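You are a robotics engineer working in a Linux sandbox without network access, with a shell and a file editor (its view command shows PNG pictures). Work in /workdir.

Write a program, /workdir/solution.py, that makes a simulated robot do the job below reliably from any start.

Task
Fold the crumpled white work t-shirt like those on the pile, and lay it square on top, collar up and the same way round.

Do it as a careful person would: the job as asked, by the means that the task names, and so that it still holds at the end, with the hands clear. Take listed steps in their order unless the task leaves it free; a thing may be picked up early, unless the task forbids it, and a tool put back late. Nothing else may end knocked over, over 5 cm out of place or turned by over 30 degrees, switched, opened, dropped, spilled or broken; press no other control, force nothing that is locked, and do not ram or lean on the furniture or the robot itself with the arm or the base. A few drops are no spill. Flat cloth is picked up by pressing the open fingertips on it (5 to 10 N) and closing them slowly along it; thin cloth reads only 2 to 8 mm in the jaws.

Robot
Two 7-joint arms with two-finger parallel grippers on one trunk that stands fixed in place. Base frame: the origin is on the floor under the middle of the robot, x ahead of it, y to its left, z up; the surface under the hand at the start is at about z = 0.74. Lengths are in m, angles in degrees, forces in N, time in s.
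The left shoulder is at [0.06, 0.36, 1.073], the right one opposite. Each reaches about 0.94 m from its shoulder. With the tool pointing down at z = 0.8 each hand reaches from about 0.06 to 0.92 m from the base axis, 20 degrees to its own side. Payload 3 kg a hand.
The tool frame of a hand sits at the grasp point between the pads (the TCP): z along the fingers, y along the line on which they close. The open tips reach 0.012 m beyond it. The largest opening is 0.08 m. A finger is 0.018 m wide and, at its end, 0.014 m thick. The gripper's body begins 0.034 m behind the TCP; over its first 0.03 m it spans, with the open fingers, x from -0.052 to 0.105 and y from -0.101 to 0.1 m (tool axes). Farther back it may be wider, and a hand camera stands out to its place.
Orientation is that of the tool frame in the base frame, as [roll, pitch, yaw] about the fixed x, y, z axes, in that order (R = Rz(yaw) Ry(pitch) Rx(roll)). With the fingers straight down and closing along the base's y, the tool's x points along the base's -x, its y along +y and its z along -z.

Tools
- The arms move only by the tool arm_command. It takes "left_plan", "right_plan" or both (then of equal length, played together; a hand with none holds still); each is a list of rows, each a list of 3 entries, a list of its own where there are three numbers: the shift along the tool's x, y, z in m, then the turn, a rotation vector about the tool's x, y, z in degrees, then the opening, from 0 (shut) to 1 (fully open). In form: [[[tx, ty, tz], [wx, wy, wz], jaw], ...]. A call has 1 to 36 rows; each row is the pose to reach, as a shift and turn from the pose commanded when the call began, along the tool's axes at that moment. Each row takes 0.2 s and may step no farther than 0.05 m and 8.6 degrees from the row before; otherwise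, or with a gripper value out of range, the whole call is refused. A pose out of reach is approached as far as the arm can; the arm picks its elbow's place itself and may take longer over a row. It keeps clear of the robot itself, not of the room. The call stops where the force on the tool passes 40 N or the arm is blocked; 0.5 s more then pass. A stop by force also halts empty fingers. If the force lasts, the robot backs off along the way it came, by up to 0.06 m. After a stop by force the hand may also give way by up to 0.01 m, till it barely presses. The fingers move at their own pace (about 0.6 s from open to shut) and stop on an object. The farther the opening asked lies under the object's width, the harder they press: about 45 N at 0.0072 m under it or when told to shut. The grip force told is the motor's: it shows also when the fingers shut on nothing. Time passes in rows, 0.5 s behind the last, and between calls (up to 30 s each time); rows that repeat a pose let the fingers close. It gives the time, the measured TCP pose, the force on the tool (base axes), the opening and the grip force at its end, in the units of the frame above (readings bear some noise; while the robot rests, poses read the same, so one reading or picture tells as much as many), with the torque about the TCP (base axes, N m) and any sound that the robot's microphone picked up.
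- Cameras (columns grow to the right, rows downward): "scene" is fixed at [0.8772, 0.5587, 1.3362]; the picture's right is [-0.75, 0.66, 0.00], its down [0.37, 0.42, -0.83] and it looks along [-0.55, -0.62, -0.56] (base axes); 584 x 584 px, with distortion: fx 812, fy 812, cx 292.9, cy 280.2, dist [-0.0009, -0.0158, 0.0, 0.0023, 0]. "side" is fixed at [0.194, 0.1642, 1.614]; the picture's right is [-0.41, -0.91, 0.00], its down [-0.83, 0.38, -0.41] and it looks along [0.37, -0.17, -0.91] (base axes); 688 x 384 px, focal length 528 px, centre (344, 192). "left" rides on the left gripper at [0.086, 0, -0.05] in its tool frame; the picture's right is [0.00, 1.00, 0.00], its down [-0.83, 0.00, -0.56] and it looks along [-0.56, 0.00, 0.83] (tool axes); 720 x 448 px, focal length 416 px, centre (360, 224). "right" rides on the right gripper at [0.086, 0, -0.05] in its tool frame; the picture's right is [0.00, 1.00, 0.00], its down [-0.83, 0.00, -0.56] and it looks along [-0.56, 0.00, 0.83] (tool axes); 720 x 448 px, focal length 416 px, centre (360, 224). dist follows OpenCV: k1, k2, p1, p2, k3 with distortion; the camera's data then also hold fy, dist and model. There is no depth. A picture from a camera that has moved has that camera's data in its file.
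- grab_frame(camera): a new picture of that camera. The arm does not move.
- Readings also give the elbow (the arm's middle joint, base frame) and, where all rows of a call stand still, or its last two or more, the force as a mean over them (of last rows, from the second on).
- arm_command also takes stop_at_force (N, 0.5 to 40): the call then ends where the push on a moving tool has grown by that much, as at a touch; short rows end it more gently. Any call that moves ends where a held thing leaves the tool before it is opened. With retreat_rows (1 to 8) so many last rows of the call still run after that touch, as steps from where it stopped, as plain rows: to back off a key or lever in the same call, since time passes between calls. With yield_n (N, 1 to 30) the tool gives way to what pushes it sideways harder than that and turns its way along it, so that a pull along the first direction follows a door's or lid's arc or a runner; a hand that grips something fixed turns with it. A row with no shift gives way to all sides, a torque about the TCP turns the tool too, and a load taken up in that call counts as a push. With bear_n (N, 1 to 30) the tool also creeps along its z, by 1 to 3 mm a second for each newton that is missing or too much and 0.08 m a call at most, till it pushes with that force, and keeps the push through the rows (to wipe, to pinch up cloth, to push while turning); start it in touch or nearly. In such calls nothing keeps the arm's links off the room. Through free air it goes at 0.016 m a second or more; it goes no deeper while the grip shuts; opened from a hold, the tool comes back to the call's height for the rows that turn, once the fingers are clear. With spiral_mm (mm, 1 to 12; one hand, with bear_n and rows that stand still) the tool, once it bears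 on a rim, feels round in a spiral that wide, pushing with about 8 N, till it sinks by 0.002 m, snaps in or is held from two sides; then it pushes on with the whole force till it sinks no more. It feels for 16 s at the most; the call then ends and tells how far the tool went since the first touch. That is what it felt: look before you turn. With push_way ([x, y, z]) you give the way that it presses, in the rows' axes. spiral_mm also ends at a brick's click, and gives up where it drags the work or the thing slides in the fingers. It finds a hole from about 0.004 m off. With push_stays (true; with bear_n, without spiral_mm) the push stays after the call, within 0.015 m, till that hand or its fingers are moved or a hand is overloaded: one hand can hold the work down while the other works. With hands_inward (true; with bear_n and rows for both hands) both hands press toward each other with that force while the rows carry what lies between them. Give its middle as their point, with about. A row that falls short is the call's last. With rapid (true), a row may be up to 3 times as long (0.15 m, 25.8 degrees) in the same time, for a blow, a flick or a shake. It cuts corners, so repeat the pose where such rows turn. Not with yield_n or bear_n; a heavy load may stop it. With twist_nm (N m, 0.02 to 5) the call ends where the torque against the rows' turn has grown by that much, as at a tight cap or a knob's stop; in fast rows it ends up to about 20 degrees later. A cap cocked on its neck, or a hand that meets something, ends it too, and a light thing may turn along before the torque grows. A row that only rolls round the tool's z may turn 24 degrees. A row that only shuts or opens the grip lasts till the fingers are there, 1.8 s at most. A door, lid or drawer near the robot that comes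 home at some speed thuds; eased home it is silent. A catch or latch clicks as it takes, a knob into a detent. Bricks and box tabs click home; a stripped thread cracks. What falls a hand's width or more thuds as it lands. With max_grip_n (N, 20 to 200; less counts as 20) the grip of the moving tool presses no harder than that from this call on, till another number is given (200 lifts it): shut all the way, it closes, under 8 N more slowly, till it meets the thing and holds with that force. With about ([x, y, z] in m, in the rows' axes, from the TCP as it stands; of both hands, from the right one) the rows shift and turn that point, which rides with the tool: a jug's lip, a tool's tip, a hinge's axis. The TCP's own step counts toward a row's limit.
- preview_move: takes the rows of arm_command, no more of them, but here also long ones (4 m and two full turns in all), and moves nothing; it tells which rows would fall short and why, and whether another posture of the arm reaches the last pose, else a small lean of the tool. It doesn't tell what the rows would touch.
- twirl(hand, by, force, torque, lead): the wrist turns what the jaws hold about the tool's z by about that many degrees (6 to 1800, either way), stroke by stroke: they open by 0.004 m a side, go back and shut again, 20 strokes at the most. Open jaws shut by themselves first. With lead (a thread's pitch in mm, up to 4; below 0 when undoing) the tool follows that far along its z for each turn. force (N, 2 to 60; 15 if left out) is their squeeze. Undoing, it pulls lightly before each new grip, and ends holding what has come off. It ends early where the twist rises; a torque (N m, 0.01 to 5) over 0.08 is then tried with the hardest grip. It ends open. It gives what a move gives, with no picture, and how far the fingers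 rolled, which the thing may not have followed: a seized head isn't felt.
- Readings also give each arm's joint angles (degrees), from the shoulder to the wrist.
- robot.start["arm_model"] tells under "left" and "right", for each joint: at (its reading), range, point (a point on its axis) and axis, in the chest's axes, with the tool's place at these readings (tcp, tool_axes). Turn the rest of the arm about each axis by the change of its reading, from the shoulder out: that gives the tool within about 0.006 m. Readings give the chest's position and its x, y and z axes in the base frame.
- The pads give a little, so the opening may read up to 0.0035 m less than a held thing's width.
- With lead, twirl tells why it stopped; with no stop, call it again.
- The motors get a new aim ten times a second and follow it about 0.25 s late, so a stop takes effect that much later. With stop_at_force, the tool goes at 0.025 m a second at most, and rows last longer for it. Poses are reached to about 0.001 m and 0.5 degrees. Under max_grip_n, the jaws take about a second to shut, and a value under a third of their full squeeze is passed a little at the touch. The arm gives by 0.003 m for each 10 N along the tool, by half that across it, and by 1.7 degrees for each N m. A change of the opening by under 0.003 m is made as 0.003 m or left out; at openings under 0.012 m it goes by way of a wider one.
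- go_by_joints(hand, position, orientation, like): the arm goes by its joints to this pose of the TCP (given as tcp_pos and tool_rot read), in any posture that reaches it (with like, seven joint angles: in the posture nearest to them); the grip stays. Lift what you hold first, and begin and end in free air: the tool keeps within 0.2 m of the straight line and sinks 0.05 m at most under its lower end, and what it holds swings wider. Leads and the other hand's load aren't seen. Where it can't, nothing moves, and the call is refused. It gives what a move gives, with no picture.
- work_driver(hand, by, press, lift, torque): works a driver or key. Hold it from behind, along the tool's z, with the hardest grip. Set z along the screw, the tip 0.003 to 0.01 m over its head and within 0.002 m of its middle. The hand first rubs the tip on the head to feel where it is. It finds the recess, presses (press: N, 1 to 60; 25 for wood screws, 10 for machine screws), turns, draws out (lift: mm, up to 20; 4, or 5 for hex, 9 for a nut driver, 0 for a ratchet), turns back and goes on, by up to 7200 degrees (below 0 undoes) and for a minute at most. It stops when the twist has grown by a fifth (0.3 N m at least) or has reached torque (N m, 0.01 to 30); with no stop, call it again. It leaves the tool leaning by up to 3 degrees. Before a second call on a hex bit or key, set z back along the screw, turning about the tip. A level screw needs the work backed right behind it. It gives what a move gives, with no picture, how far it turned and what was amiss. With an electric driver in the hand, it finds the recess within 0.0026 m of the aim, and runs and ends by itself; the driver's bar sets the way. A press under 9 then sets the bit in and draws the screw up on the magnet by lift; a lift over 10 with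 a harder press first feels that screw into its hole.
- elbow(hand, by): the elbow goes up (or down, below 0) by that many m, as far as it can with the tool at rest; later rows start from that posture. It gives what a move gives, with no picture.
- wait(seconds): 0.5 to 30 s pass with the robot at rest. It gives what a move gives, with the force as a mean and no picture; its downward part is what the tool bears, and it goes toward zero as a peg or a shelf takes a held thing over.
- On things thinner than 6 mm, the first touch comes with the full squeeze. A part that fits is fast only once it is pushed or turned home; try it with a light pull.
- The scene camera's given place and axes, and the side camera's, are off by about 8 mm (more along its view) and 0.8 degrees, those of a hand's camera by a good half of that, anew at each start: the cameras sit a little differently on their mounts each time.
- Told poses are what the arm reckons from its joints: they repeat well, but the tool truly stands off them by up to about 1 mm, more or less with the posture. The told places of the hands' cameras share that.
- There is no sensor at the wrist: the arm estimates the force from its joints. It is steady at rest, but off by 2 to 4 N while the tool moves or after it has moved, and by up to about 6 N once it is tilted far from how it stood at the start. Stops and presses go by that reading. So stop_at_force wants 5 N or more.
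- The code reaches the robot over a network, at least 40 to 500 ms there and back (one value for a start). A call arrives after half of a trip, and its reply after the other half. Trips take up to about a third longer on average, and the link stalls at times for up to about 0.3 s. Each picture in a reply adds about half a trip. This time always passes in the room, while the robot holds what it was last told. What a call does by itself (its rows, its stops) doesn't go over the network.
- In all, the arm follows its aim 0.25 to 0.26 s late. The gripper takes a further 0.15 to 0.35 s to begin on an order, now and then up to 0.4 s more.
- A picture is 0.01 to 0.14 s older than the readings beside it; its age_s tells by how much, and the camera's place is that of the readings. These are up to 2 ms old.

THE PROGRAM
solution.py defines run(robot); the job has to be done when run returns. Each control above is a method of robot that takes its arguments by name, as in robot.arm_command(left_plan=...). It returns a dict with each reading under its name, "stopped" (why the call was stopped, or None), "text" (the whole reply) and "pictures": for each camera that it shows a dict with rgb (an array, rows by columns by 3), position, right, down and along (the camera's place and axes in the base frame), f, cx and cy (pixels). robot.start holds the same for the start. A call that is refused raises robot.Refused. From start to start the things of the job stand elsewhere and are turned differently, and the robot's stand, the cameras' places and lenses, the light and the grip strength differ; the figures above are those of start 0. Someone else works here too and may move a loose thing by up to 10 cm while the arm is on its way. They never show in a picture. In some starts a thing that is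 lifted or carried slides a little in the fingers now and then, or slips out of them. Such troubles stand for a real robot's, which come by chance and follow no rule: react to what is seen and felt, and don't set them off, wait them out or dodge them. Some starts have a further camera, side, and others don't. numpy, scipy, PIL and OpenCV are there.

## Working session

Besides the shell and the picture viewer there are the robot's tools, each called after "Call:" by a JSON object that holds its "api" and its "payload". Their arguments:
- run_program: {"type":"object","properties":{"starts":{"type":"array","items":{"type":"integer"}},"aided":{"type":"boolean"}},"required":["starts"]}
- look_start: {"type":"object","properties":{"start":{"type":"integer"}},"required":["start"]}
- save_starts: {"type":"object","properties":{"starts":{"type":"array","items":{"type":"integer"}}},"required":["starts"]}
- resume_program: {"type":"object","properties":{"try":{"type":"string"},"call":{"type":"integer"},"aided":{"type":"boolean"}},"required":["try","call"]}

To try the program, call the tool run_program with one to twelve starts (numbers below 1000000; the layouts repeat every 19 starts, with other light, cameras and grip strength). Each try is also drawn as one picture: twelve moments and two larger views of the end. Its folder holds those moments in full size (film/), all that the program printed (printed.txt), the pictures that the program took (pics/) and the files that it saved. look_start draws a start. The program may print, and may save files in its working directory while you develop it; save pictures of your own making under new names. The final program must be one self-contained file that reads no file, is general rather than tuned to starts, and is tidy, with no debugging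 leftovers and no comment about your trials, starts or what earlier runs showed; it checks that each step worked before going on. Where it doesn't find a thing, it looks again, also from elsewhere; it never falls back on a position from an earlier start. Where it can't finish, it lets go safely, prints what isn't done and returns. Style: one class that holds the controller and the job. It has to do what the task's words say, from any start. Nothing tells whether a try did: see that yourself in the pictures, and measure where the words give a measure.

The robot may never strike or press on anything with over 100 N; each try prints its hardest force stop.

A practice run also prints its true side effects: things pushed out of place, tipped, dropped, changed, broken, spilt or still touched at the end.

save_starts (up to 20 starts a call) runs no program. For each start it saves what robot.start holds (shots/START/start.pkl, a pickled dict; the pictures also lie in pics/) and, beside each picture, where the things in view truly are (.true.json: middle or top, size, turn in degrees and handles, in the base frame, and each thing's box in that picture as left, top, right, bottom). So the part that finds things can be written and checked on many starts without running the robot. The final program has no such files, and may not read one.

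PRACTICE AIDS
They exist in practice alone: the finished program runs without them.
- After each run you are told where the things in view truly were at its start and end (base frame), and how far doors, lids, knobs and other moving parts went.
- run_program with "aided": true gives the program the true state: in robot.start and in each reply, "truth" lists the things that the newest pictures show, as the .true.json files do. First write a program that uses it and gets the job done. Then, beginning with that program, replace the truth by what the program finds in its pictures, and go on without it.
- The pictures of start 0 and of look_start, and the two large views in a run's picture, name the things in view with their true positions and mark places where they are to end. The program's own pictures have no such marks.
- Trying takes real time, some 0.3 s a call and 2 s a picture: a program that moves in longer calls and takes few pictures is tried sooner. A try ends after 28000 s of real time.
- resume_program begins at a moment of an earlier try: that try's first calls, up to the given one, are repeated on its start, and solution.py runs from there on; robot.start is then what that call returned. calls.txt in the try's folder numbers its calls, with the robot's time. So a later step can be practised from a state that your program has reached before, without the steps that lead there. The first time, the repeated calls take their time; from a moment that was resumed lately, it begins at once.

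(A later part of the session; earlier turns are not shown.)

```bash
cd /workdir && ls && wc -l main.py devpart.py && cat main.py
```

```text
__pycache__
base.py
cal.py
cal2.py
cal3.py
cal4.py
cal5.py
cal6.py
corr.py
dev
devpart.py
dry.py
exp.py
exp007.py
exp008.py
exp009.py
exp012.py
exp014.py
exp016.py
exp017.py
exp019.py
exp021.py
exp023.py
fin.py
fin2.py
free.py
gap.py
gs.py
ids.py
kin.py
lay.py
lm.py
log.txt
main.py
mk.py
mock.py
mock2.py
mockx.py
pics
pole.py
res.py
runs
sh.py
shots
solution.py
st.py
start0
tools.py
tper.py
tr.py
v
variants.py
vis.py
vo.py
vp.py
  675 main.py
   50 devpart.py
  725 total
"""Fold a crumpled t-shirt and lay it on the pile of folded ones.

The shirt is lifted by one shoulder and the hem, shaken out and laid down in a Z, which turns both sides under.
The strip that this gives is pinched across its middle, lifted so that it folds in two, and laid on the pile, collar first.
A pile that the left arm cannot reach is slid nearer for that, and back to its place afterwards.
"""
from contextlib import suppress
from types import SimpleNamespace

import cv2
import numpy as np
from scipy.optimize import least_squares
from scipy.spatial.transform import Rotation as Rot

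HANDS = ("left", "right")
SHOULDER = {"left": np.array([0.06, 0.36, 1.073]), "right": np.array([0.06, -0.36, 1.073])}
DOWN = Rot.from_matrix(np.diag([-1.0, 1.0, -1.0]))
TABLE = 0.74
KEEP = np.nan
ASIDE = np.array([0.62, 0.6, TABLE + 0.4, -60, 0, 0, 1])

CELL = 0.002
GRID = np.stack(np.meshgrid(np.arange(0.1, 1.2, CELL), np.arange(-1.0, 1.0, CELL), indexing="ij"), -1)


# Poses. A pose is x, y, z, yaw, lean of the fingertips toward x, lean toward y, jaw; KEEP leaves an entry as it is.

def unit(degrees):
    return np.array([np.cos(np.radians(degrees)), np.sin(np.radians(degrees))])


def heading_of(vector):
    return np.degrees(np.arctan2(vector[1], vector[0]))


def rotation(pose):
    return Rot.from_rotvec([pose[5], -pose[4], 0], degrees=True) * Rot.from_euler("z", pose[3], degrees=True) * DOWN


def pose_of(position, turn, yaw):
    """The pose with this position and rotation whose yaw is nearest to the given one."""
    z = turn.apply([0, 0, 1])
    lean = z[:2] / max(np.hypot(*z[:2]), 1e-9) * np.degrees(np.arccos(np.clip(-z[2], -1, 1)))
    pose = np.array([*position, yaw, *lean, KEEP])
    pose[3] -= (rotation(pose).inv() * turn).as_rotvec(degrees=True)[2]
    return pose


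def stretch(hand, pose):
    """The distance from shoulder to wrist that a pose asks of the arm."""
    z = rotation(pose).apply([0, 0, 1])
    d = pose[:3] - 0.207 * z - SHOULDER[hand]
    along = d @ z
    return np.hypot(along, np.sqrt(max(d @ d - along ** 2, 0)) - 0.088)


def pose_at(hand, xy, height, yaw, jaw=KEEP, lean=(0, 0), most=70):
    """A pose over the table; the fingers lean further, up to `most`, where the arm needs that to get there."""
    pose = np.array([*xy, TABLE + height, yaw, *lean, jaw], float)
    out = (pose[:3] - SHOULDER[hand])[:2]
    if out[0] < 0.35 and abs(out[1]) > 0.5:
        out[0] = 0
    out *= (1 if stretch(hand, pose) > 0.5 else -1) / np.linalg.norm(out)
    for _ in range(90):
        if 0.24 < stretch(hand, pose) < 0.705 or np.linalg.norm(pose[4:6] + out) > most:
            break
        pose[4:6] += out
    return pose


def jaw_at(jaw):
    return np.array([KEEP] * 6 + [jaw])


def within(hand, xy, radius):
    """The point nearest to xy that is no farther than radius from the hand's shoulder, seen from above."""
    d = xy - SHOULDER[hand][:2]
    return SHOULDER[hand][:2] + d * min(1, radius / np.linalg.norm(d))


# Pictures. They are mapped onto a grid that lies on the table, whose top is green.

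def remounted(picture, offset):
    """The picture with its camera shifted and turned by offset, in the camera's own axes."""
    axes = np.array([picture["right"], picture["down"], picture["along"]], float).T
    right, down, along = (axes @ Rot.from_rotvec(offset[3:]).as_matrix()).T
    return {**picture, "position": picture["position"] + axes @ offset[:3], "right": right, "down": down, "along": along}


def to_pixels(picture, xy, height):
    d = np.concatenate([xy, np.full_like(xy[..., :1], TABLE + height)], -1) - picture["position"]
    scale = picture["f"] / np.maximum(d @ picture["along"], 1e-3)
    return np.stack([picture["cx"] + scale * (d @ picture["right"]), picture["cy"] + scale * (d @ picture["down"])], -1)


def to_table(picture, pixels):
    """Where the pixels' rays meet the table, and how far they run sideways for each metre of height."""
    plane = (pixels - [picture["cx"], picture["cy"]]) / picture["f"]
    ray = plane @ [picture["right"], picture["down"]] + picture["along"]
    slope = ray[:, :2] / ray[:, 2:]
    return picture["position"][:2] + slope * (TABLE - picture["position"][2]), slope


def kernel(size):
    return cv2.getStructuringElement(cv2.MORPH_ELLIPSE, (int(size / CELL) | 1,) * 2)


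def shaped(mask, operation, size):
    return cv2.morphologyEx(mask.astype(np.uint8), operation, kernel(size)) > 0


def top_view(picture, height):
    """The picture as seen from above at this height, with the cells it shows and those that show the table."""
    rgb = picture["rgb"].astype(np.float32)
    soft = cv2.GaussianBlur(rgb, (0, 0), 1.0)
    green = (soft[..., 1] - 0.75 * soft[..., 0] - 0.25 * soft[..., 2]) / (soft.mean(-1) + 8)
    sample, cut = green[:330:4, ::4], 0.075
    for _ in range(4):
        low, high = sample[sample < cut], sample[sample >= cut]
        if min(low.size, high.size) > 300:
            cut = np.clip((np.median(low) + np.median(high)) / 2, 0.03, 0.12)
    pixels = to_pixels(picture, GRID, height).astype(np.float32)
    u, v = pixels[..., 0], pixels[..., 1]
    clear_of_fingers = (v < 328) | ((u > 275) & (u < 470))
    seen = (u > 2) & (u < rgb.shape[1] - 3) & (v > 2) & (v < rgb.shape[0] - 3) & clear_of_fingers
    greenness = cv2.remap(green, u, v, cv2.INTER_LINEAR)
    return SimpleNamespace(rgb=cv2.remap(rgb, u, v, cv2.INTER_LINEAR), seen=seen, greenness=greenness, green=seen & (greenness > cut))


def hull_of(mask):
    hull = np.zeros(mask.shape, np.uint8)
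    if mask.any():
        cv2.fillConvexPoly(hull, cv2.convexHull(cv2.findNonZero(mask.astype(np.uint8))), 1)
    return hull > 0


def blobs_of(mask, least_area):
    count, labels, stats, _ = cv2.connectedComponentsWithStats(mask.astype(np.uint8), connectivity=4)
    order = sorted(range(1, count), key=lambda k: -stats[k, cv2.CC_STAT_AREA])
    return [labels == k for k in order if stats[k, cv2.CC_STAT_AREA] * CELL ** 2 > least_area]


def shared_points(first, second, patch=10, search=16):
    """Pixels of the same spots in two pictures, and whether each spot lies on the bare table."""
    a, b = top_view(first, 0), top_view(second, 0)
    grey_a, grey_b = (np.log(view.rgb.mean(-1) + 8) for view in (a, b))
    grey_a, grey_b = (cv2.GaussianBlur(g, (0, 0), 0.9) - cv2.GaussianBlur(g, (0, 0), 5) for g in (grey_a, grey_b))
    table = hull_of(shaped(a.green & b.green, cv2.MORPH_OPEN, 0.018))
    usable = np.zeros(table.shape, np.uint8)
    r = patch + search
    usable[r:-r, r:-r] = shaped(table & a.seen & b.seen, cv2.MORPH_ERODE, 3.4 * patch * CELL)[r:-r, r:-r]
    corners = cv2.goodFeaturesToTrack(grey_a, 600, 0.0005, 9, mask=usable, blockSize=7)
    rows = []
    for j, i in ([] if corners is None else corners[:, 0].astype(int)):
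        around = np.s_[i - patch:i + patch + 1, j - patch:j + patch + 1]
        score = cv2.matchTemplate(grey_b[i - r:i + r + 1, j - r:j + r + 1], grey_a[around], cv2.TM_CCOEFF_NORMED)
        p, q = np.unravel_index(score.argmax(), score.shape)
        if score[p, q] > 0.6 and 0 < min(p, q) and max(p, q) < 2 * search:
            before, after = score[[p - 1, p], [q, q - 1]], score[[p + 1, p], [q, q + 1]]
            shift = np.array([p, q]) - search + (before - after) / (2 * (before + after) - 4 * score[p, q] - 1e-9)
            rows.append([*to_pixels(first, GRID[i, j], 0), *to_pixels(second, GRID[i, j] + CELL * shift, 0), a.green[around].all()])
    return np.array(rows, float).reshape(-1, 5)


def mount_offset(pictures):
    """How the camera truly sits on the hand: the offset at which its successive pictures agree."""
    pairs = [(a, b, shared_points(a, b)) for a, b in zip(pictures, pictures[1:])]
    spread = np.array([0.004] * 3 + [0.008] * 3)

    def misfit(offset, tolerance):
        errors = []
        for a, b, points in pairs:
            (p, s), (q, t) = to_table(remounted(a, offset), points[:, :2]), to_table(remounted(b, offset), points[:, 2:4])
            cloth = 1 - points[:, 4]
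            parallax = np.linalg.norm(s - t, axis=1) + 1e-9
            way = (s - t) / parallax[:, None]
            gap = p - q + (s - t) * 0.012 * cloth[:, None]
            errors += [(gap * way).sum(1) / np.hypot(0.001, 0.02 * parallax * cloth),
                       (gap[:, 0] * way[:, 1] - gap[:, 1] * way[:, 0]) / 0.001]
        errors = np.concatenate(errors) / tolerance
        return np.r_[0.3 * tolerance * np.sign(errors) * np.sqrt(np.log1p(errors ** 2)), offset / spread]

    offset = np.zeros(6)
    for tolerance in (8, 3, 1.5, 1):
        offset = least_squares(misfit, offset, x_scale=spread, args=(tolerance,)).x
    return offset


def in_axes(points, heading, origin=0):
    """The points' coordinates along the heading and to its left."""
    return (points - origin) @ unit(heading), (points - origin) @ unit(heading + 90)


def box_of(mask):
    """The smallest rectangle round a mask, with its heading along the long side."""
    centre, (length, width), angle = cv2.minAreaRect(GRID[mask].astype(np.float32))
    if length < width:
        length, width, angle = width, length, angle + 90
    return SimpleNamespace(centre=np.array(centre), heading=(angle + 90) % 180 - 90, length=length, width=width,
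                           fill=mask.sum() * CELL ** 2 / (length * width))


def box_mask(box, margin):
    along, across = in_axes(GRID, box.heading, box.centre)
    return (abs(along) < box.length / 2 + margin) & (abs(across) < box.width / 2 + margin)


def sections(along, across, stations):
    """The right and left edge of a shape at each station along it."""
    cuts = [across[abs(along - station) < 1.5 * CELL] for station in stations]
    return np.array([(cut.min(), cut.max()) if cut.size else (np.nan, np.nan) for cut in cuts]).T


def measure_folded(mask):
    """Middle, size and heading (toward the collar) of a folded shirt; the collar end is the one that isn't full."""
    points, heading = GRID[mask], box_of(mask).heading
    along, across = in_axes(points, heading)
    if (along > along.max() - 0.025).sum() > (along < along.min() + 0.025).sum():
        heading, along, across = heading + 180, -along, -across
    stations = np.linspace(along.min() + 0.04, along.max() - 0.07, 20)
    heading += np.degrees(np.arctan(np.polyfit(stations, sections(along, across, stations).mean(0), 1)[0]))
    along, across = in_axes(points, heading)
    right, left = np.median(sections(along, across, np.linspace(along.min() + 0.04, along.max() - 0.07, 20)), axis=1)
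    centre = unit(heading) * (along.min() + along.max()) / 2 + unit(heading + 90) * (right + left) / 2
    return SimpleNamespace(centre=centre, heading=heading, length=np.ptp(along), width=left - right)


def measure_crumpled(mask):
    """Landmarks of a crumpled shirt: its heading from hem to collar, the hem's right corner, and its near and far outline."""
    rim = GRID[mask & ~shaped(mask, cv2.MORPH_ERODE, 0.006)]
    heading = max(range(-60, 61), key=lambda h: np.exp(-(rim @ unit(h) - (rim @ unit(h)).min()) / 0.01).sum())
    along, across = in_axes(GRID[mask], heading)
    stations = np.arange(across.min(), across.max(), CELL)
    near, far = sections(across, along, stations)
    corner = across[np.argmin(along + across)]
    peaks = far - cv2.GaussianBlur(far[:, None], (1, 0), 1e-3, sigmaY=0.025 / CELL)[:, 0]
    beside_neck = (stations > stations[0] + 0.19) & (stations < stations[0] + 0.30)
    collar = stations[np.argmax(np.where(beside_neck, peaks, -1))]

    def point(edge, station, inward):
        return unit(heading) * (np.interp(station, stations, edge) + inward) + unit(heading + 90) * station

    return SimpleNamespace(heading=heading,
                           hem=lambda offset, inward: point(near, corner + offset, inward),
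                           shoulder=lambda offset, inward: point(far, collar - offset, -inward))


def is_strip(mask):
    box = box_of(mask)
    return box.length > 0.62 and box.width < 0.34 and box.fill > 0.75


def measure_strip(mask, leaf):
    """The strip's heading from collar to hem, and its middle and width at the distance `leaf` from the collar."""
    heading = box_of(mask).heading % 180
    for _ in range(2):
        along, across = in_axes(GRID[mask], heading)
        stations = along.min() + np.linspace(0.06, leaf, 12)
        right, left = sections(along, across, stations)
        centre = unit(heading) * stations[-1] + unit(heading + 90) * (right[-1] + left[-1]) / 2
        heading += np.degrees(np.arctan(np.polyfit(stations, (right + left) / 2, 1)[0]))
    return SimpleNamespace(heading=heading, centre=centre, width=left[-1] - right[-1])


class ShirtFolder:
    PINCH_FORCE = 7         # N with which the open fingertips press on the cloth
    PINCH_REACH = 0.878     # farthest pinch from a shoulder, seen from above
    HEM_GRIP = 0.129        # from the hem's right corner to the right fold line
    SHOULDER_GRIP = 0.048   # from the collar's right tip to the right fold line
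    SHOULDER_DEPTH = 0.005  # a deeper pinch would take cloth that lies under the shoulder
    STRIP_HEADING = 12
    STRIP_WIDTH = 0.264     # under the pile's width: the side folds open a little while the strip hangs
    LEAF = 0.365            # from the collar to the cross fold
    SPAN = 0.115            # between the hands on the cross fold
    SPLAY_AT_PINCH = 24
    SPLAY_IN_AIR = 16
    DRAG = 0.03
    SIDE = 0.005
    SETTLE = 14             # rows until hanging cloth has stopped swinging

    def __init__(self, robot):
        self.robot = robot
        self.state = robot.start
        self.offset = np.zeros(6)
        self.table = np.zeros(GRID.shape[:2], bool)
        self.pile = None
        self.pile_home = None
        self.aim = {}
        for hand in HANDS:
            self.aim[hand] = np.array([0, 0, 0, 0, 0, 0, min(1.0, self.state[hand + "_grip_width"] / 0.08)])
            self.read_pose(hand)

    # Controller

    def read_pose(self, hand):
        """Bring the pose that rows are counted from in line with the readings."""
        aim = self.aim[hand]
        aim[:3] = self.state[hand + "_tcp_pos"]
        measured = Rot.from_euler("xyz", self.state[hand + "_tool_rot"], degrees=True)
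        if np.degrees((measured.inv() * rotation(aim)).magnitude()) > 1.5:
            aim[3:6] = pose_of(aim[:3], measured, aim[3])[3:6]

    def attempt(self, *legs, step=0.04, turn=8.0, **options):
        """Go through the legs, each a dict of poses by hand or a number of rows to rest. Tells whether the hands arrived."""
< truncated lines 364-459 >
...    self.hurry({"right": pose_at("right", place, height, yaw, 1, lean), "left": ASIDE})
        return self.picture()

    def things(self, pictures, height, without=None):
        """What lies on the table in these pictures, largest first, each with whether it is wholly in view."""
        views = [top_view(picture, height) for picture in pictures]
        green = np.any([view.green for view in views], axis=0)
        seen = np.any([view.seen for view in views], axis=0)
        for patch in blobs_of(shaped(green, cv2.MORPH_OPEN, 0.01), 0.01):
            self.table |= patch
        cloth = shaped(hull_of(self.table), cv2.MORPH_ERODE, 0.01) & seen & ~green
        if without is not None:
            cloth &= ~box_mask(without, 0.015)
        return [(blob, (shaped(blob, cv2.MORPH_DILATE, 0.01) & ~seen).sum() < 30)
                for blob in blobs_of(shaped(cloth, cv2.MORPH_OPEN, 0.006), 0.02)]

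    def has_moved(self, mask, cameras):
        """Whether the table shows where this cloth was."""
        core = shaped(mask, cv2.MORPH_ERODE, 0.03)
        around = shaped(mask, cv2.MORPH_DILATE, 0.12) & ~shaped(mask, cv2.MORPH_DILATE, 0.03) & self.table
        for camera in cameras:
            view = top_view(self.picture(camera), 0.005)
            inside, outside = view.greenness[core & view.seen], view.greenness[around & view.seen]
            if min(inside.size, outside.size) > 200:
                cut = 0.35 * np.percentile(inside, 30) + 0.65 * np.percentile(outside, 70)
                if shaped(core & view.seen & (view.greenness > cut), cv2.MORPH_OPEN, 0.008).sum() * CELL ** 2 > 0.0008:
                    return True
        return False

    def survey(self):
        """Look over the table, learn from the pictures how the camera sits, and find the pile and the shirt."""
        pictures = [self.look_at(np.array(place)) for place in ((0.48, -0.45), (0.53, 0.05))]
        found = self.things(pictures, 0.005)
        pictures.append(self.look_at(GRID[found[0][0]].mean(0) if found else np.array([0.57, 0.05]), from_beyond=True))
        self.offset = mount_offset(pictures)
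        pictures = [remounted(picture, self.offset) for picture in pictures]
        self.find_pile(pictures[:2])
        return self.find_shirt(pictures)

    def find_pile(self, pictures):
        for place in ((0.5, -0.6), (0.6, -0.35), (0.55, 0.0), (0.55, 0.35), None):
            boxes = [(box_of(blob), blob, whole) for blob, whole in self.things(pictures, 0.025)]
            boxes = [entry for entry in boxes if entry[0].fill > 0.85 and entry[0].length < 0.45]
            if boxes:
                box, blob, whole = max(boxes, key=lambda entry: entry[0].fill)
                if whole:
                    self.pile = measure_folded(blob)
                    return
                place = place and box.centre
            if place is not None:
                pictures = pictures + [self.look_at(np.array(place))]
        raise RuntimeError("the pile of folded shirts was not found")

    def find_shirt(self, pictures):
        """The cells that the work shirt covers."""
        for place in ((0.57, 0.05), (0.57, 0.35), (0.57, -0.3), None):
            found = self.things(pictures, 0.005, without=self.pile)
            if found and found[0][1]:
                return found[0][0]
            if place is not None:
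                pictures = pictures + [self.look_at(GRID[found[0][0]].mean(0) if found else np.array(place))]
        raise RuntimeError("the work shirt was not found")

    def look_again(self, cloth):
        middle = GRID[cloth].mean(0)
        return self.find_shirt([self.look_at(middle), self.look_at(middle, from_beyond=True)])

    # The sides

    def shoulder_pose(self, shirt, xy):
        pose = pose_at("right", within("right", xy, self.PINCH_REACH), 0.02, shirt.heading + 180, 0.55, most=39)
        if np.linalg.norm(pose[4:6]) > 20:
            pose[3] = 180 + heading_of(pose[4:6])
        return pose

    def beyond_reach(self, shirt, offset):
        return np.linalg.norm(shirt.shoulder(offset, self.SHOULDER_DEPTH) - SHOULDER["right"][:2]) - self.PINCH_REACH

    def draw_nearer(self, shirt, cloth, distance):
        """Pull the shirt's shoulder toward the right arm by its sleeve."""
        offset = next((offset for offset in (0.13, 0.16, 0.19) if self.beyond_reach(shirt, offset) < 0), 0.21)
        pose = self.shoulder_pose(shirt, shirt.shoulder(offset, 0.03))
        if self.pinch({"right": pose}, cloth):
            end = pose[:2] + distance * unit(shirt.heading - 130)
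            self.move(self.raised(0.012, ["right"]), {"right": pose_at("right", end, 0.03, pose[3])}, step=0.02)

    def grip_side(self, cloth):
        """Take the right shoulder in the right hand and the hem below it in the left."""
        for _ in range(4):
            if cloth.sum() * CELL ** 2 < 0.13:
                raise RuntimeError("the shirt lies too bunched to find its shoulder and hem")
            shirt = measure_crumpled(cloth)
            poses = {"right": self.shoulder_pose(shirt, shirt.shoulder(self.SHOULDER_GRIP, self.SHOULDER_DEPTH)),
                     "left": pose_at("left", shirt.hem(self.HEM_GRIP, 0.017), 0.018, shirt.heading - 90, 0.55, most=29)}
            excess = self.beyond_reach(shirt, self.SHOULDER_GRIP)
            if excess > 0.025:
                self.draw_nearer(shirt, cloth, 0.05 + excess)
            elif self.pinch(poses, cloth):
                return
            self.let_go()
            cloth = self.look_again(cloth)
        raise RuntimeError("the shirt could not be gripped by its shoulder and hem")

    def lay_in_z(self):
        """Lift the shirt by its fold line, shake it out and lay it away and back, so that both sides end underneath."""
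        heading, top, width = self.STRIP_HEADING, 0.55, self.STRIP_WIDTH
        away, along = unit(heading), unit(heading + 90)
        origin = np.array([0.55, max(-0.17, self.pile.centre[1] + self.shortfall() + 0.24)])

        def line(out, height, span, skew=0, sag=0.015, lean=0):
            shoulder, hem = 0.012 * skew, -0.045 * skew
            return {"right": pose_at("right", origin + (out + shoulder) * away, height + shoulder, heading + 90, lean=lean * away),
                    "left": pose_at("left", origin + span * along + (out + hem) * away, height + sag + hem, heading - 180,
                                    lean=lean * away)}

        self.carry(self.raised(0.1), line(0.06, top, 0.56))
        self.attempt(line(0.06, top, 0.635), step=0.02, stop_at_force=8)
        span = np.linalg.norm((self.aim["left"] - self.aim["right"])[:2]) - 0.008
        self.carry(*[line(out, top, span) for out in (0.06, 0.01, 0.11, 0.11, -0.02, -0.02, 0.01)], step=0.14, turn=20, rapid=True)
        self.carry(line(2 * width - top, top, span), self.SETTLE)
        self.carry(line(width, width, span, skew=1), line(width, width - 0.005, span, skew=1),
                   line(0.16, 0.11, span, sag=0.005, lean=12), line(0.1, 0.05, span, sag=0.005, lean=12),
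                   line(0, 0.028, span, sag=0, lean=12), step=0.03)
        self.let_go(ahead=0.08)
        return self.find_shirt([self.look_at(origin + span / 2 * along + width / 2 * away)])

    # The pile

    def shortfall(self):
        """How far to its left the pile has to lie for the left hand to get over its collar end."""
        return next((shift for shift in np.arange(0, 0.3, 0.01) if stretch("left", self.over_pile(0.39, shift)["left"]) < 0.708), 0.3)

    def slide_pile(self, distance, lean):
        """Push the pile along the table to its left, with the open fingers low against its side."""
        pile, way = self.pile, np.sign(distance)
        push = way * unit(pile.heading + 90)
        touch = pile.centre + 0.01 * unit(pile.heading) - (pile.width / 2 + 0.011) * push

        def fingers(travel, height):
            return {"right": np.array([*(touch + travel * push), TABLE + height, pile.heading - 90 * way, *(lean * push), 1])}

        self.hurry(fingers(-0.03, 0.25), fingers(-0.03, 0.1))
        self.move(fingers(-0.03, 0.019), step=0.025)
        self.attempt(fingers(abs(distance), 0.019), 1, step=0.015)
        travel = (self.aim["right"][:2] - touch) @ push
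        pile.centre = pile.centre + max(travel, 0) * push
        self.move(fingers(travel - 0.03, 0.019), fingers(travel - 0.04, 0.2))

    def bring_pile_near(self):
        """See where the pile lies now, and slide it into the left arm's reach if it is not."""
        for _ in range(3):
            self.find_pile([self.look_at(self.pile.centre)])
            shortfall = self.shortfall()
            if not shortfall:
                return
            if self.pile_home is None:
                self.pile_home = self.pile.centre
            self.slide_pile(shortfall + 0.015, lean=0)
        raise RuntimeError("the pile is out of the left arm's reach")

    def put_pile_back(self):
        """Slide the pile to where it lay; the fingers lean to stay under the shirt on top."""
        if self.pile_home is None:
            return
        for _ in range(3):
            left = unit(self.pile.heading + 90)
            self.slide_pile((self.pile_home - self.pile.centre) @ left, lean=14)
            across = self.outline_of_pile()[1]
            self.pile.centre = self.pile.centre + np.percentile(across, (2, 98)).mean() * left
            if (self.pile.centre - self.pile_home) @ left < 0.02:
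                return
        raise RuntimeError("the pile is not back in its place")

    def outline_of_pile(self):
        """The pile and what lies on it, as coordinates along and across it."""
        for from_beyond in (False, True):
            for blob, _ in self.things([self.look_at(self.pile.centre, from_beyond)], 0.05):
                if (blob & box_mask(self.pile, -0.08)).any():
                    return in_axes(GRID[blob], self.pile.heading, self.pile.centre)
        raise RuntimeError("the pile is no longer to be seen")

    # The cross fold

    def abreast(self, centre, heading, height, span, jaw=KEEP):
        """Both hands across a strip that runs along the heading, their wrists leaning apart."""
        out = unit(heading - 90)
        return {hand: np.array([*(centre + side * span / 2 * out), TABLE + height, heading - 180 - 90 * side,
                                *(-side * self.SPLAY_AT_PINCH * out), jaw]) for hand, side in zip(HANDS, (1, -1))}

    def over_pile(self, hanging, shift=0.0):
        """The hands when this length of the shirt still hangs over the pile, which is thought shifted to its left.

        Turning the fingers in the plane of the cloth would pleat it, so they only pitch, as far as each arm needs.
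        """
        frame = Rot.from_euler("z", self.pile.heading, degrees=True)
        free, aloft = min(hanging, 0.34), min(1, hanging / 0.2)
        ahead = 0.031 - self.pile.length / 2 + (1.02 + self.DRAG / 0.34) * free - min(0.03, 0.6 * hanging)
        height = 0.06 + max(hanging, 0.012 + 0.6 * hanging)
        splay = self.SPLAY_AT_PINCH + (self.SPLAY_IN_AIR - self.SPLAY_AT_PINCH) * aloft

        def pose(side, pitch, neck):
            place = [ahead - 0.015 * np.sin(neck), shift + self.SIDE + side * (self.SPAN + 0.003) / 2, height - 0.015 * (1 - np.cos(neck))]
            turn = frame * Rot.from_euler("zxy", [-90 * side, -side * splay, -pitch], degrees=True) * DOWN
            return pose_of(np.r_[self.pile.centre, TABLE] + frame.apply(place), turn, self.pile.heading - 90 * side)

        for pitch in range(66):
            left = pose(1, pitch, aloft * np.radians(pitch))
            if stretch("left", left) < 0.708:
                break
        for less in range(pitch, -30, -2):
            right = pose(-1, less, aloft * np.radians(pitch))
            if stretch("right", right) > 0.27 and right[0] - 0.207 * rotation(right).apply([0, 0, 1])[0] > 0.3:
                break
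        return {"left": left, "right": right}

    def grip_across(self, cloth):
        """Pinch all layers of the strip on the line where it is to fold, so far in that the turned-under sides hang shut."""
        for _ in range(4):
            if not is_strip(cloth):
                raise RuntimeError("the shirt's sides are not folded under")
            strip = measure_strip(cloth, self.LEAF)
            if self.pinch(self.abreast(strip.centre, strip.heading, 0.024, self.SPAN, 1.0), cloth):
                return strip
            self.let_go()
            cloth = self.find_shirt([self.look_at(strip.centre)])
        raise RuntimeError("the shirt could not be gripped for the cross fold")

    def lay_on_pile(self, strip):
        """Lift the strip so that it folds in two, set its collar on the pile's collar and lay the rest down toward the fold."""
        top, span = 0.45, self.SPAN + 0.003
        self.carry(*[self.abreast(strip.centre, strip.heading, height, span) for height in (0.08, top)], step=0.035)
        turning = [self.abreast(strip.centre + (np.array([0.6, -0.1]) - strip.centre) * part,
                                strip.heading + (self.pile.heading + 180 - strip.heading) * part, top, span)
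                   for part in (0.25, 0.5, 0.75, 1)]
        self.carry(*turning, self.over_pile(0.39), self.SETTLE, step=0.035)
        self.carry(*[self.over_pile(hanging) for hanging in np.linspace(0.35, 0, 8)], step=0.03)
        self.let_go(ahead=0.02)
        self.hurry({"left": pose_at("left", (0.45, self.pile.centre[1] + 0.33), 0.3, -90),
                    "right": pose_at("right", (0.45, self.pile.centre[1] - 0.05), 0.3, 60)})

    # The job

    def fold(self):
        """Take the shirt from how it lies onto the pile, beginning anew where a step fails."""
        cloth = self.survey()
        for tries_left in (2, 1, 0):
            try:
                if not is_strip(cloth):
                    self.grip_side(cloth)
                    cloth = self.lay_in_z()
                self.bring_pile_near()
                self.lay_on_pile(self.grip_across(cloth))
                break
            except RuntimeError as trouble:
                if not tries_left:
                    raise
                print(f"Looking again: {trouble}.")
                self.withdraw()
                cloth = self.look_again(cloth)
        along, across = self.outline_of_pile()
        overhang = max(abs(along).max() - self.pile.length / 2, abs(across).max() - self.pile.width / 2)
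        if overhang > 0.025:
            raise RuntimeError(f"the shirt stands out {100 * overhang:.1f} cm beyond the pile")

    def do_job(self):
        for step, aim in ((self.fold, "laying the shirt neatly on the pile"), (self.put_pile_back, "leaving the pile in its place")):
            try:
                step()
                print(f"Done: {aim}.")
            except (RuntimeError, self.robot.Refused) as trouble:
                print(f"Not done: {aim} ({trouble}).")
                self.withdraw()


def run(robot):
    ShirtFolder(robot).do_job()
```

```bash
cd /workdir && cat devpart.py variants.py mk.py && cat fin2.py st.py corr.py mock2.py
```

```text
# ---- dev ----
import sys, time, traceback, pickle
def note(*a):
    with open("log.txt", "a") as f: print(*a, file=f)
CENTRES = np.array([[0.578, 0.126], [0.666, 0.024], [0.604, 0.107], [0.567, -0.074], [0.546, -0.019], [0.554, 0.088], [0.545, 0.146], [0.649, 0.069], [0.659, 0.081], [0.695, 0.155], [0.537, 0.046], [0.535, 0.09], [0.514, 0.0], [0.577, 0.044], [0.606, 0.049], [0.571, 0.104], [0.532, 0.087], [0.567, 0.066], [0.508, 0.079]])
PILES = np.array([[0.469, -0.394], [0.569, -0.494], [0.519, -0.444], [0.469, -0.594], [0.469, -0.544], [0.469, -0.444], [0.419, -0.394], [0.569, -0.444], [0.569, -0.444], [0.569, -0.394], [0.419, -0.494], [0.419, -0.444], [0.419, -0.544], [0.469, -0.494], [0.519, -0.494], [0.469, -0.444], [0.419, -0.444], [0.469, -0.494], [0.419, -0.444]])
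class Dev(ShirtFolder):
    def caller(self):
        f = sys._getframe(2); names = []
        while f and len(names) < 2:
            if f.f_code.co_name not in ("hurry", "move", "carry", "attempt", "picture", "<listcomp>") and f.f_code.co_name not in names: names.append(f.f_code.co_name)
            f = f.f_back
        return "<".join(names)
    def attempt(self, *legs, **o):
        ok = super().attempt(*legs, **o); s = self.state
        note(f"[{s['time']:.1f}] {self.caller()} {'' if ok or 'stop_at_force' in o else 'FAIL'} {(s['stopped'] or '')[:70]}",
             *[f"| {h[0]} {s[h+'_tcp_pos']} F={s[h+'_wrist_force']} w={s[h+'_grip_width']} g={s[h+'_grasp_force']} q={np.round(s[h+'_joint angles']).astype(int).tolist()}" for h in HANDS])
        if any(k in s["text"].lower() for k in ("slid", "slip", "sound", "thud")): note("   TEXT", [l for l in s["text"].split("\n") if not l.startswith(("left", "right", "chest", "time"))])
        return ok
    def picture(self, camera="right"):
        p = super().picture(camera); self.shots = getattr(self, "shots", [])
        self.shots.append((self.caller(), camera, np.round(self.state["time"], 1))); note("   pic", len(self.shots), self.shots[-1])
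        if self.pile is not None: note("   AT", self.pile.centre.round(4).tolist(), round(float(self.pile.heading), 1))
        return p
    def has_moved(self, *a):
        m = super().has_moved(*a)
        if m: note("MOVED")
        return m
    def find_pile(self, *a):
        super().find_pile(*a); p = self.pile; note("PILE", p.centre.round(4).tolist(), round(float(p.heading), 1), round(float(p.length), 3), round(float(p.width), 3))
    def survey(self):
        cloth = super().survey()
        m = GRID[cloth].mean(0)
        n = int(np.argmin(np.linalg.norm(CENTRES - (m - [-0.03, 0.002]), axis=1) + np.linalg.norm(PILES - self.pile.centre, axis=1)))
        n = KEYS.get(tuple(np.round(self.robot.start["pictures"]["scene"]["position"], 3)), n)
        V = VARIANTS.get(n, {}); self.__dict__.update(V)
        note("VARIANT", n, V); note("OFFSET", self.offset.round(5).tolist()); note("SHIRT", m.round(3), measure_crumpled(cloth).heading, round(cloth.sum() * CELL ** 2, 3))
        return cloth
    def lay_in_z(self):
        c = super().lay_in_z(); b = box_of(c)
        if is_strip(c):
            s = measure_strip(c, self.LEAF); note("STRIP", s.centre.round(4).tolist(), round(s.heading, 1), round(s.width, 3), round(b.length, 3), round(b.width, 3), round(b.fill, 2))
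        return c
    def outline_of_pile(self):
        a, c = super().outline_of_pile(); note("OUTLINE", np.round([a.min(), a.max(), c.min(), c.max(), self.pile.length / 2, self.pile.width / 2], 3)); return a, c
def run(robot):
    try: Dev(robot).do_job()
    except Exception: note(traceback.format_exc()[-400:]); print(traceback.format_exc()[-120:])
VARIANTS = {}
import sys,pickle,os,numpy as np
exec(open('variants.py').read())
K={tuple(float(x) for x in np.round(pickle.load(open(f'shots/{s}/start.pkl','rb'))['pictures']['scene']['position'],3)):s for s in VARIANTS if os.path.exists(f'shots/{s}/start.pkl')}
open('solution.py','w').write(''.join(open(f).read() for f in ['main.py','devpart.py']+sys.argv[1:]+['variants.py'])+f'KEYS = {K}\n')
print(list(VARIANTS))
import sys,glob,re,numpy as np,cv2,tools
from fin import *
def shots(run):
    m,V,S,L=info(run); A=[]; 
    lines=L.split('\n')
    for k,l in enumerate(lines):
        if l.startswith('   pic'):
            a=re.match(r'   AT (\[.*?\]) (\S+)',lines[k+1]); A.append((np.array(eval(a[1])),float(a[2])) if a else None)
    return m,V,[(t,c,i,a) for (t,c,i),a in zip(S,A)],L
def view(run,i,m,at,res=0.00115):
    p=remount(pic(run,i),m); c,h=at; u=np.array([np.cos(np.radians(h)),np.sin(np.radians(h))]); v=np.array([-u[1],u[0]])
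    a,b=np.meshgrid(np.arange(0.235,-0.225,-res),np.arange(0.19,-0.19,-res),indexing='ij'); im=warp(p,c+a[...,None]*u+b[...,None]*v,0.79)
    cv2.rectangle(im,(int((0.19-0.14)/res),int((0.235-0.183)/res)),(int((0.19+0.14)/res),int((0.235+0.183)/res)),(0,255,255),1); return im
if __name__=='__main__':
    rn,tag,ks=sys.argv[1:4]; ims=[]
    for run in [f'runs/{rn}_start{s}' for s in sys.argv[4:]] or sorted(glob.glob(f'runs/{rn}_*'),key=lambda r:int(r.split('start')[1])):
        m,V,S,L=shots(run); S=[s for s in S if re.search(tag,s[0]) and s[1]=='right']
        for k in eval(f'[{ks}]'):
            if -len(S)<=k<len(S): im=view(run,S[k][2],m,S[k][3],float(__import__('os').environ.get('RES',0.00115))); label(im,run,V); ims.append(im)
    cv2.imwrite('v/o.jpg',tools.tile(ims,int(__import__('os').environ.get('COLS',4))),[1,88])
import glob,re,sys,numpy as np
for run in sorted(glob.glob(f'runs/{sys.argv[1]}_*'),key=lambda r:int(r.split('start')[1])):
    L=open(run+'/log.txt').read().split('\n')
    g=[l for l in L if 'pinch<grip_side' in l and 'w=0.00' in l]; t=[l for l in L if 'lay_in_z' in l]; s=[l for l in L if l.startswith('STRIP')]; a=[l for l in L if 'pinch<grip_across' in l and 'w=0.0' in l]
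    w0=lambda l:(1000*(np.array(re.findall(r'w=([\d.]+) g=([\d.]+)',l),float)@[1,6e-5])).round(1)
    if g and len(t)>1:
        P=[np.array(eval(x)) for x in re.findall(r'\| [lr] (\[.*?\])',t[1])]
        print(run[5:], w0(g[-1]), round(np.linalg.norm((P[0]-P[1])[:2]),3), s[0].split(']')[1] if s else '', w0(a[-1]) if a else '', 'MOVED'*('MOVED' in L))
    for l in L:
        if 'FAIL' in l: print('     ',re.sub(r'g=[\d.]+ |stopped in |the force on the tool ','',l)[:330])
import sys,glob,re,numpy as np,cv2
from fin2 import *
import main as M
def blue(p,c,h,z,box):
    res=0.001; u=M.unit(h); v=M.unit(h+90)
    a,b=np.meshgrid(np.arange(box[0],box[1],res),np.arange(-0.12,0.12,res),indexing='ij'); im=warp(p,c+a[...,None]*u+b[...,None]*v,z).astype(float)
    s=im[...,0]/(im[...,2]+5); s=cv2.GaussianBlur(s,(0,0),1); m=s>np.median(s)*1.22
    A,B=a[m],b[m]; best=max(np.arange(-12,12,.25),key=lambda t:(np.histogram(A-B*np.tan(np.radians(-t)),np.arange(-1,1,.002))[0]**2).sum())
    return A.mean(),B.mean(),best
def sil(p,c,h,z,lo,hi):
    vw=M.top_view(p,z); m=M.shaped(vw.seen&~vw.green,cv2.MORPH_OPEN,0.008); a,b=M.in_axes(M.GRID,h,c); m&=(a>lo)&(a<hi)&(abs(b)<0.19)
    return a[m],b[m]
rows=[]
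for run in sum([sorted(glob.glob(f'runs/{r}_*')) for r in sys.argv[1:]],[]):
    m,V,S,L=shots(run); F=[s for s in S if re.search('look_at<(outline|do_job)',s[0])]; T=[s for s in S if re.search('look_at<(lay_in_z|measure_strip)',s[0])]
    if not F or not T: continue
    st=re.search(r'STRIP (\[.*?\]) (\S+) (\S+) (\S+)',L); c=np.array(eval(st[1])); h=float(st[2])+180
    p=remount(pic(run,T[0][2]),m); sb=blue(p,c,h,0.008+.74,(0.08,0.27)); a,b=sil(p,c,h,0.005,-0.3,0.40); r,l=M.sections(a,b,np.array([0.27,0.15,0,-0.15,-0.27]))
    q=remount(pic(run,F[0][2]),m); pc,ph=F[0][3]; fb=blue(q,pc,ph,0.80,(-0.11,0.08)); a,b=sil(q,pc,ph,0.05,-0.17,0.25); R,Lf=M.sections(a,b,np.array([0.12,0,-0.14]))
    g=[x for x in L.split('\n') if 'pinch<grip_across' in x][-1]; w0=np.array(re.findall(r'w=([\d.]+) g=([\d.]+)',g),float)@[1,6e-5]
    row=[float(st[3]),float(st[4]),*sb,l[0]-r[0],(l[3]+r[3])/2,*w0,*fb,a.max(),R[0],Lf[0],pc[0]]; rows.append(row)
    print(run[5:].ljust(13),'strip w %.3f L %.3f print %.3f %+.3f %+5.1f wsh %.3f hem %+.3f pinch %.4f %.4f | final print %+.3f %+.3f %+5.1f tip %.3f R %.3f L %.3f x %.2f'%tuple(row))
X=np.array(rows); np.set_printoptions(precision=2,suppress=True,linewidth=200); print(np.corrcoef(X.T)[9:15,list(range(9))+[15]]); print(X.mean(0).round(4).tolist(),X.std(0).round(4).tolist()); np.save('dev/corr.npy',X)
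import sys,importlib.util,numpy as np,json,glob,cv2,os
from scipy.spatial.transform import Rotation as Rot
import mock,kin,gap
from cal import pic,remount
spec=importlib.util.spec_from_file_location('sol','/workdir/solution.py'); m=importlib.util.module_from_spec(spec); spec.loader.exec_module(m)
m.note=(lambda *a:print('  ',*a) if a and (str(a[0])[:5] in('VARIA','PILE','STRIP','Trace','OUTLI','SHIRT','EDGE','HANGI','MOVED','  Fil','Unfin') or 'FAIL' in str(a[0]) or 'Error' in str(a[0]) or 'Unfinished' in str(a[0])) else None)
REF=np.array([[0.347,0.364],[0.322,-0.059],[0.681,-0.191],[0.73,0.374]])
def sprite(run,i,h,test):
    p=remount(pic(f'runs/{run}',i),np.load(f'dev/m_{run}.npy')); v=m.top_view(p,h)
    b=[b for b in m.blobs_of(m.shaped(v.seen&~v.green&(m.GRID[...,0]>test[2]),cv2.MORPH_OPEN,0.01),0.02) if b[int((test[0]-0.1)/0.002),int((test[1]+1)/0.002)]][0]
    return v.rgb,b
SH=sprite('012_start19',4,0.005,(0.5,0.1,0.275)); PI=sprite('012_start19',2,0.025,(0.469,-0.394,0.275)); ST=sprite('012_start20',23,0.005,(0.6,0.15,0.375))
rng=np.random.default_rng(0); TEX=cv2.GaussianBlur(rng.normal(0,1,m.GRID.shape[:2]).astype(np.float32),(0,0),2)*25
def put(W,spr,src,dst,deg):
    R=Rot.from_euler('z',-deg,degrees=True).as_matrix()[:2,:2]; Q=(m.GRID-dst)@R.T+src
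    i,j=((Q[...,0]-0.1)/0.002).astype(np.float32),((Q[...,1]+1)/0.002).astype(np.float32)
    k=cv2.remap(spr[1].astype(np.uint8),j,i,cv2.INTER_NEAREST)>0; W[k]=cv2.remap(spr[0],j,i,cv2.INTER_LINEAR)[k]
class M2(mock.Mock):
    def __init__(s,n,pile=None):
        super().__init__(n); s.pile=np.array(m.PILES[n%19] if pile is None else pile)
        t=[t for t in sum([json.load(open(f))['things'] for f in glob.glob(f'shots/{n}/pics/*.true.json')],[]) if 'work' in t['name']][0]
        c=np.array(t['own_corners'])[:,:2]; A=REF-REF.mean(0); B=c-c.mean(0)
        s.shirt=[SH,REF.mean(0),c.mean(0),np.degrees(np.arctan2((A[:,0]*B[:,1]-A[:,1]*B[:,0]).sum(),(A*B).sum()))]; s.held=None; s.mingap=9; s.home=s.pile.copy(); s.npic=0
    def arm_command(s,**k):
        before={h:s.p[h][0][:2].copy() for h in s.p}
        opening=[h for h in s.p if k.get(h+'_plan') and k[h+'_plan'][0][2]>0.2 and s.st[h+'_grip_width']<0.01 and s.p[h][0][2]<0.83]
        r=super().arm_command(**k); r['stopped']=None; r['text']=''
        for h in s.p:
            r[h+'_joint angles']=s.q[h].tolist()
            if r[h+'_grip_width']<0.005: r[h+'_grip_width']=0.007
        g=[x for x in gap.gaps(s.q['left'],s.q['right']) if x[2]<2][0][0]; s.mingap=min(s.mingap,g)
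        pushed=s.p['right'][0][2]<0.77 and s.st['right_grip_width']>0.07 and abs(s.p['right'][0][0]-s.pile[0])<0.05 and abs(s.p['right'][0][1]-s.pile[1])<0.152+0.2*(np.linalg.norm(before['right']-s.p['right'][0][:2])>0.04 and s.p['right'][0][1]<0)
        if pushed and abs(before['right'][1]-s.p['right'][0][1])>0.035:
            w=np.sign(s.p['right'][0][1]-before['right'][1]); s.pile[1]=s.p['right'][0][1]+w*0.151; print('   pushed to',s.pile.round(3))
        if 'bear_n' in k: s.held=before
        if len(opening)==1 and s.held is not None and s.shirt[0] is SH and before['right'][0]>0.55: s.shirt[2]=s.shirt[2]+0.8*(before['right']-s.held['right'])
        if len(opening)==2:
            d=before['left']-before['right']
            if np.linalg.norm(d)>0.45: s.shirt=[ST,np.array([0.55,-0.17]),before['right'],m.heading_of(d)-102]
            elif before['right'][1]>0.1: hd=m.heading_of(d)+90; s.shirt=[PI,np.array([0.469,-0.394]),(before['left']+before['right'])/2-0.17*m.unit(hd),hd-180]
            else: s.shirt=[PI,np.array([0.469,-0.394]),s.pile,0]; print('   release',{h:v.round(3).tolist() for h,v in before.items()})
        return r
    def grab_frame(s,camera):
        s.npic+=1
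        W=np.zeros(m.GRID.shape[:2]+(3,),np.float32)+[120,112,100]; X,Y=m.GRID[...,0],m.GRID[...,1]; px,py=s.home
        t=(X>px-0.205)&(X<px+0.495)&(Y>py-0.225)&(Y<py+1.17); W[t]=(np.array([90,125,95])+TEX[...,None])[t]
        px,py=s.home; put(W,PI,np.array([0.469,-0.394]),s.pile,0); put(W,*s.shirt)
        P,R=s.p[camera if camera in s.p else 'right']
        p=dict(position=P+R.apply([0.086,0,-0.05]),right=R.apply([0,1,0.]),down=R.apply([-0.829,0,-0.559]),along=R.apply([-0.559,0,0.829]),f=416.,cx=360.,cy=224.)
        uv=np.stack(np.meshgrid(np.arange(720.),np.arange(448.)),-1).reshape(-1,2); Q=m.to_table(p,uv)[0].reshape(448,720,2)
        p['rgb']=cv2.remap(W.astype(np.float32),((Q[...,1]+1)/0.002).astype(np.float32),((Q[...,0]-0.1)/0.002).astype(np.float32),cv2.INTER_LINEAR,borderValue=(120,112,100)).clip(0,255).astype(np.uint8)
        p['rgb'][365:,30:185]=40; p['rgb'][365:,505:670]=40; s.pics=getattr(s,'pics',[])+[p['rgb'][::2,::2,::-1]]
        return {**s.st,'pictures':{camera:p}}
import tools
ims=[]
for a in sys.argv[1:]:
    n,*pl=a.split(','); print('START',a); r=M2(int(n),[float(x) for x in pl] or None); m.run(r); print('   time %.0f pics %d gap %.3f'%(r.st['time'],r.npic,r.mingap)); ims+=r.pics
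cv2.imwrite('v/o.jpg',tools.tile(ims[:32],4),[1,80])
```

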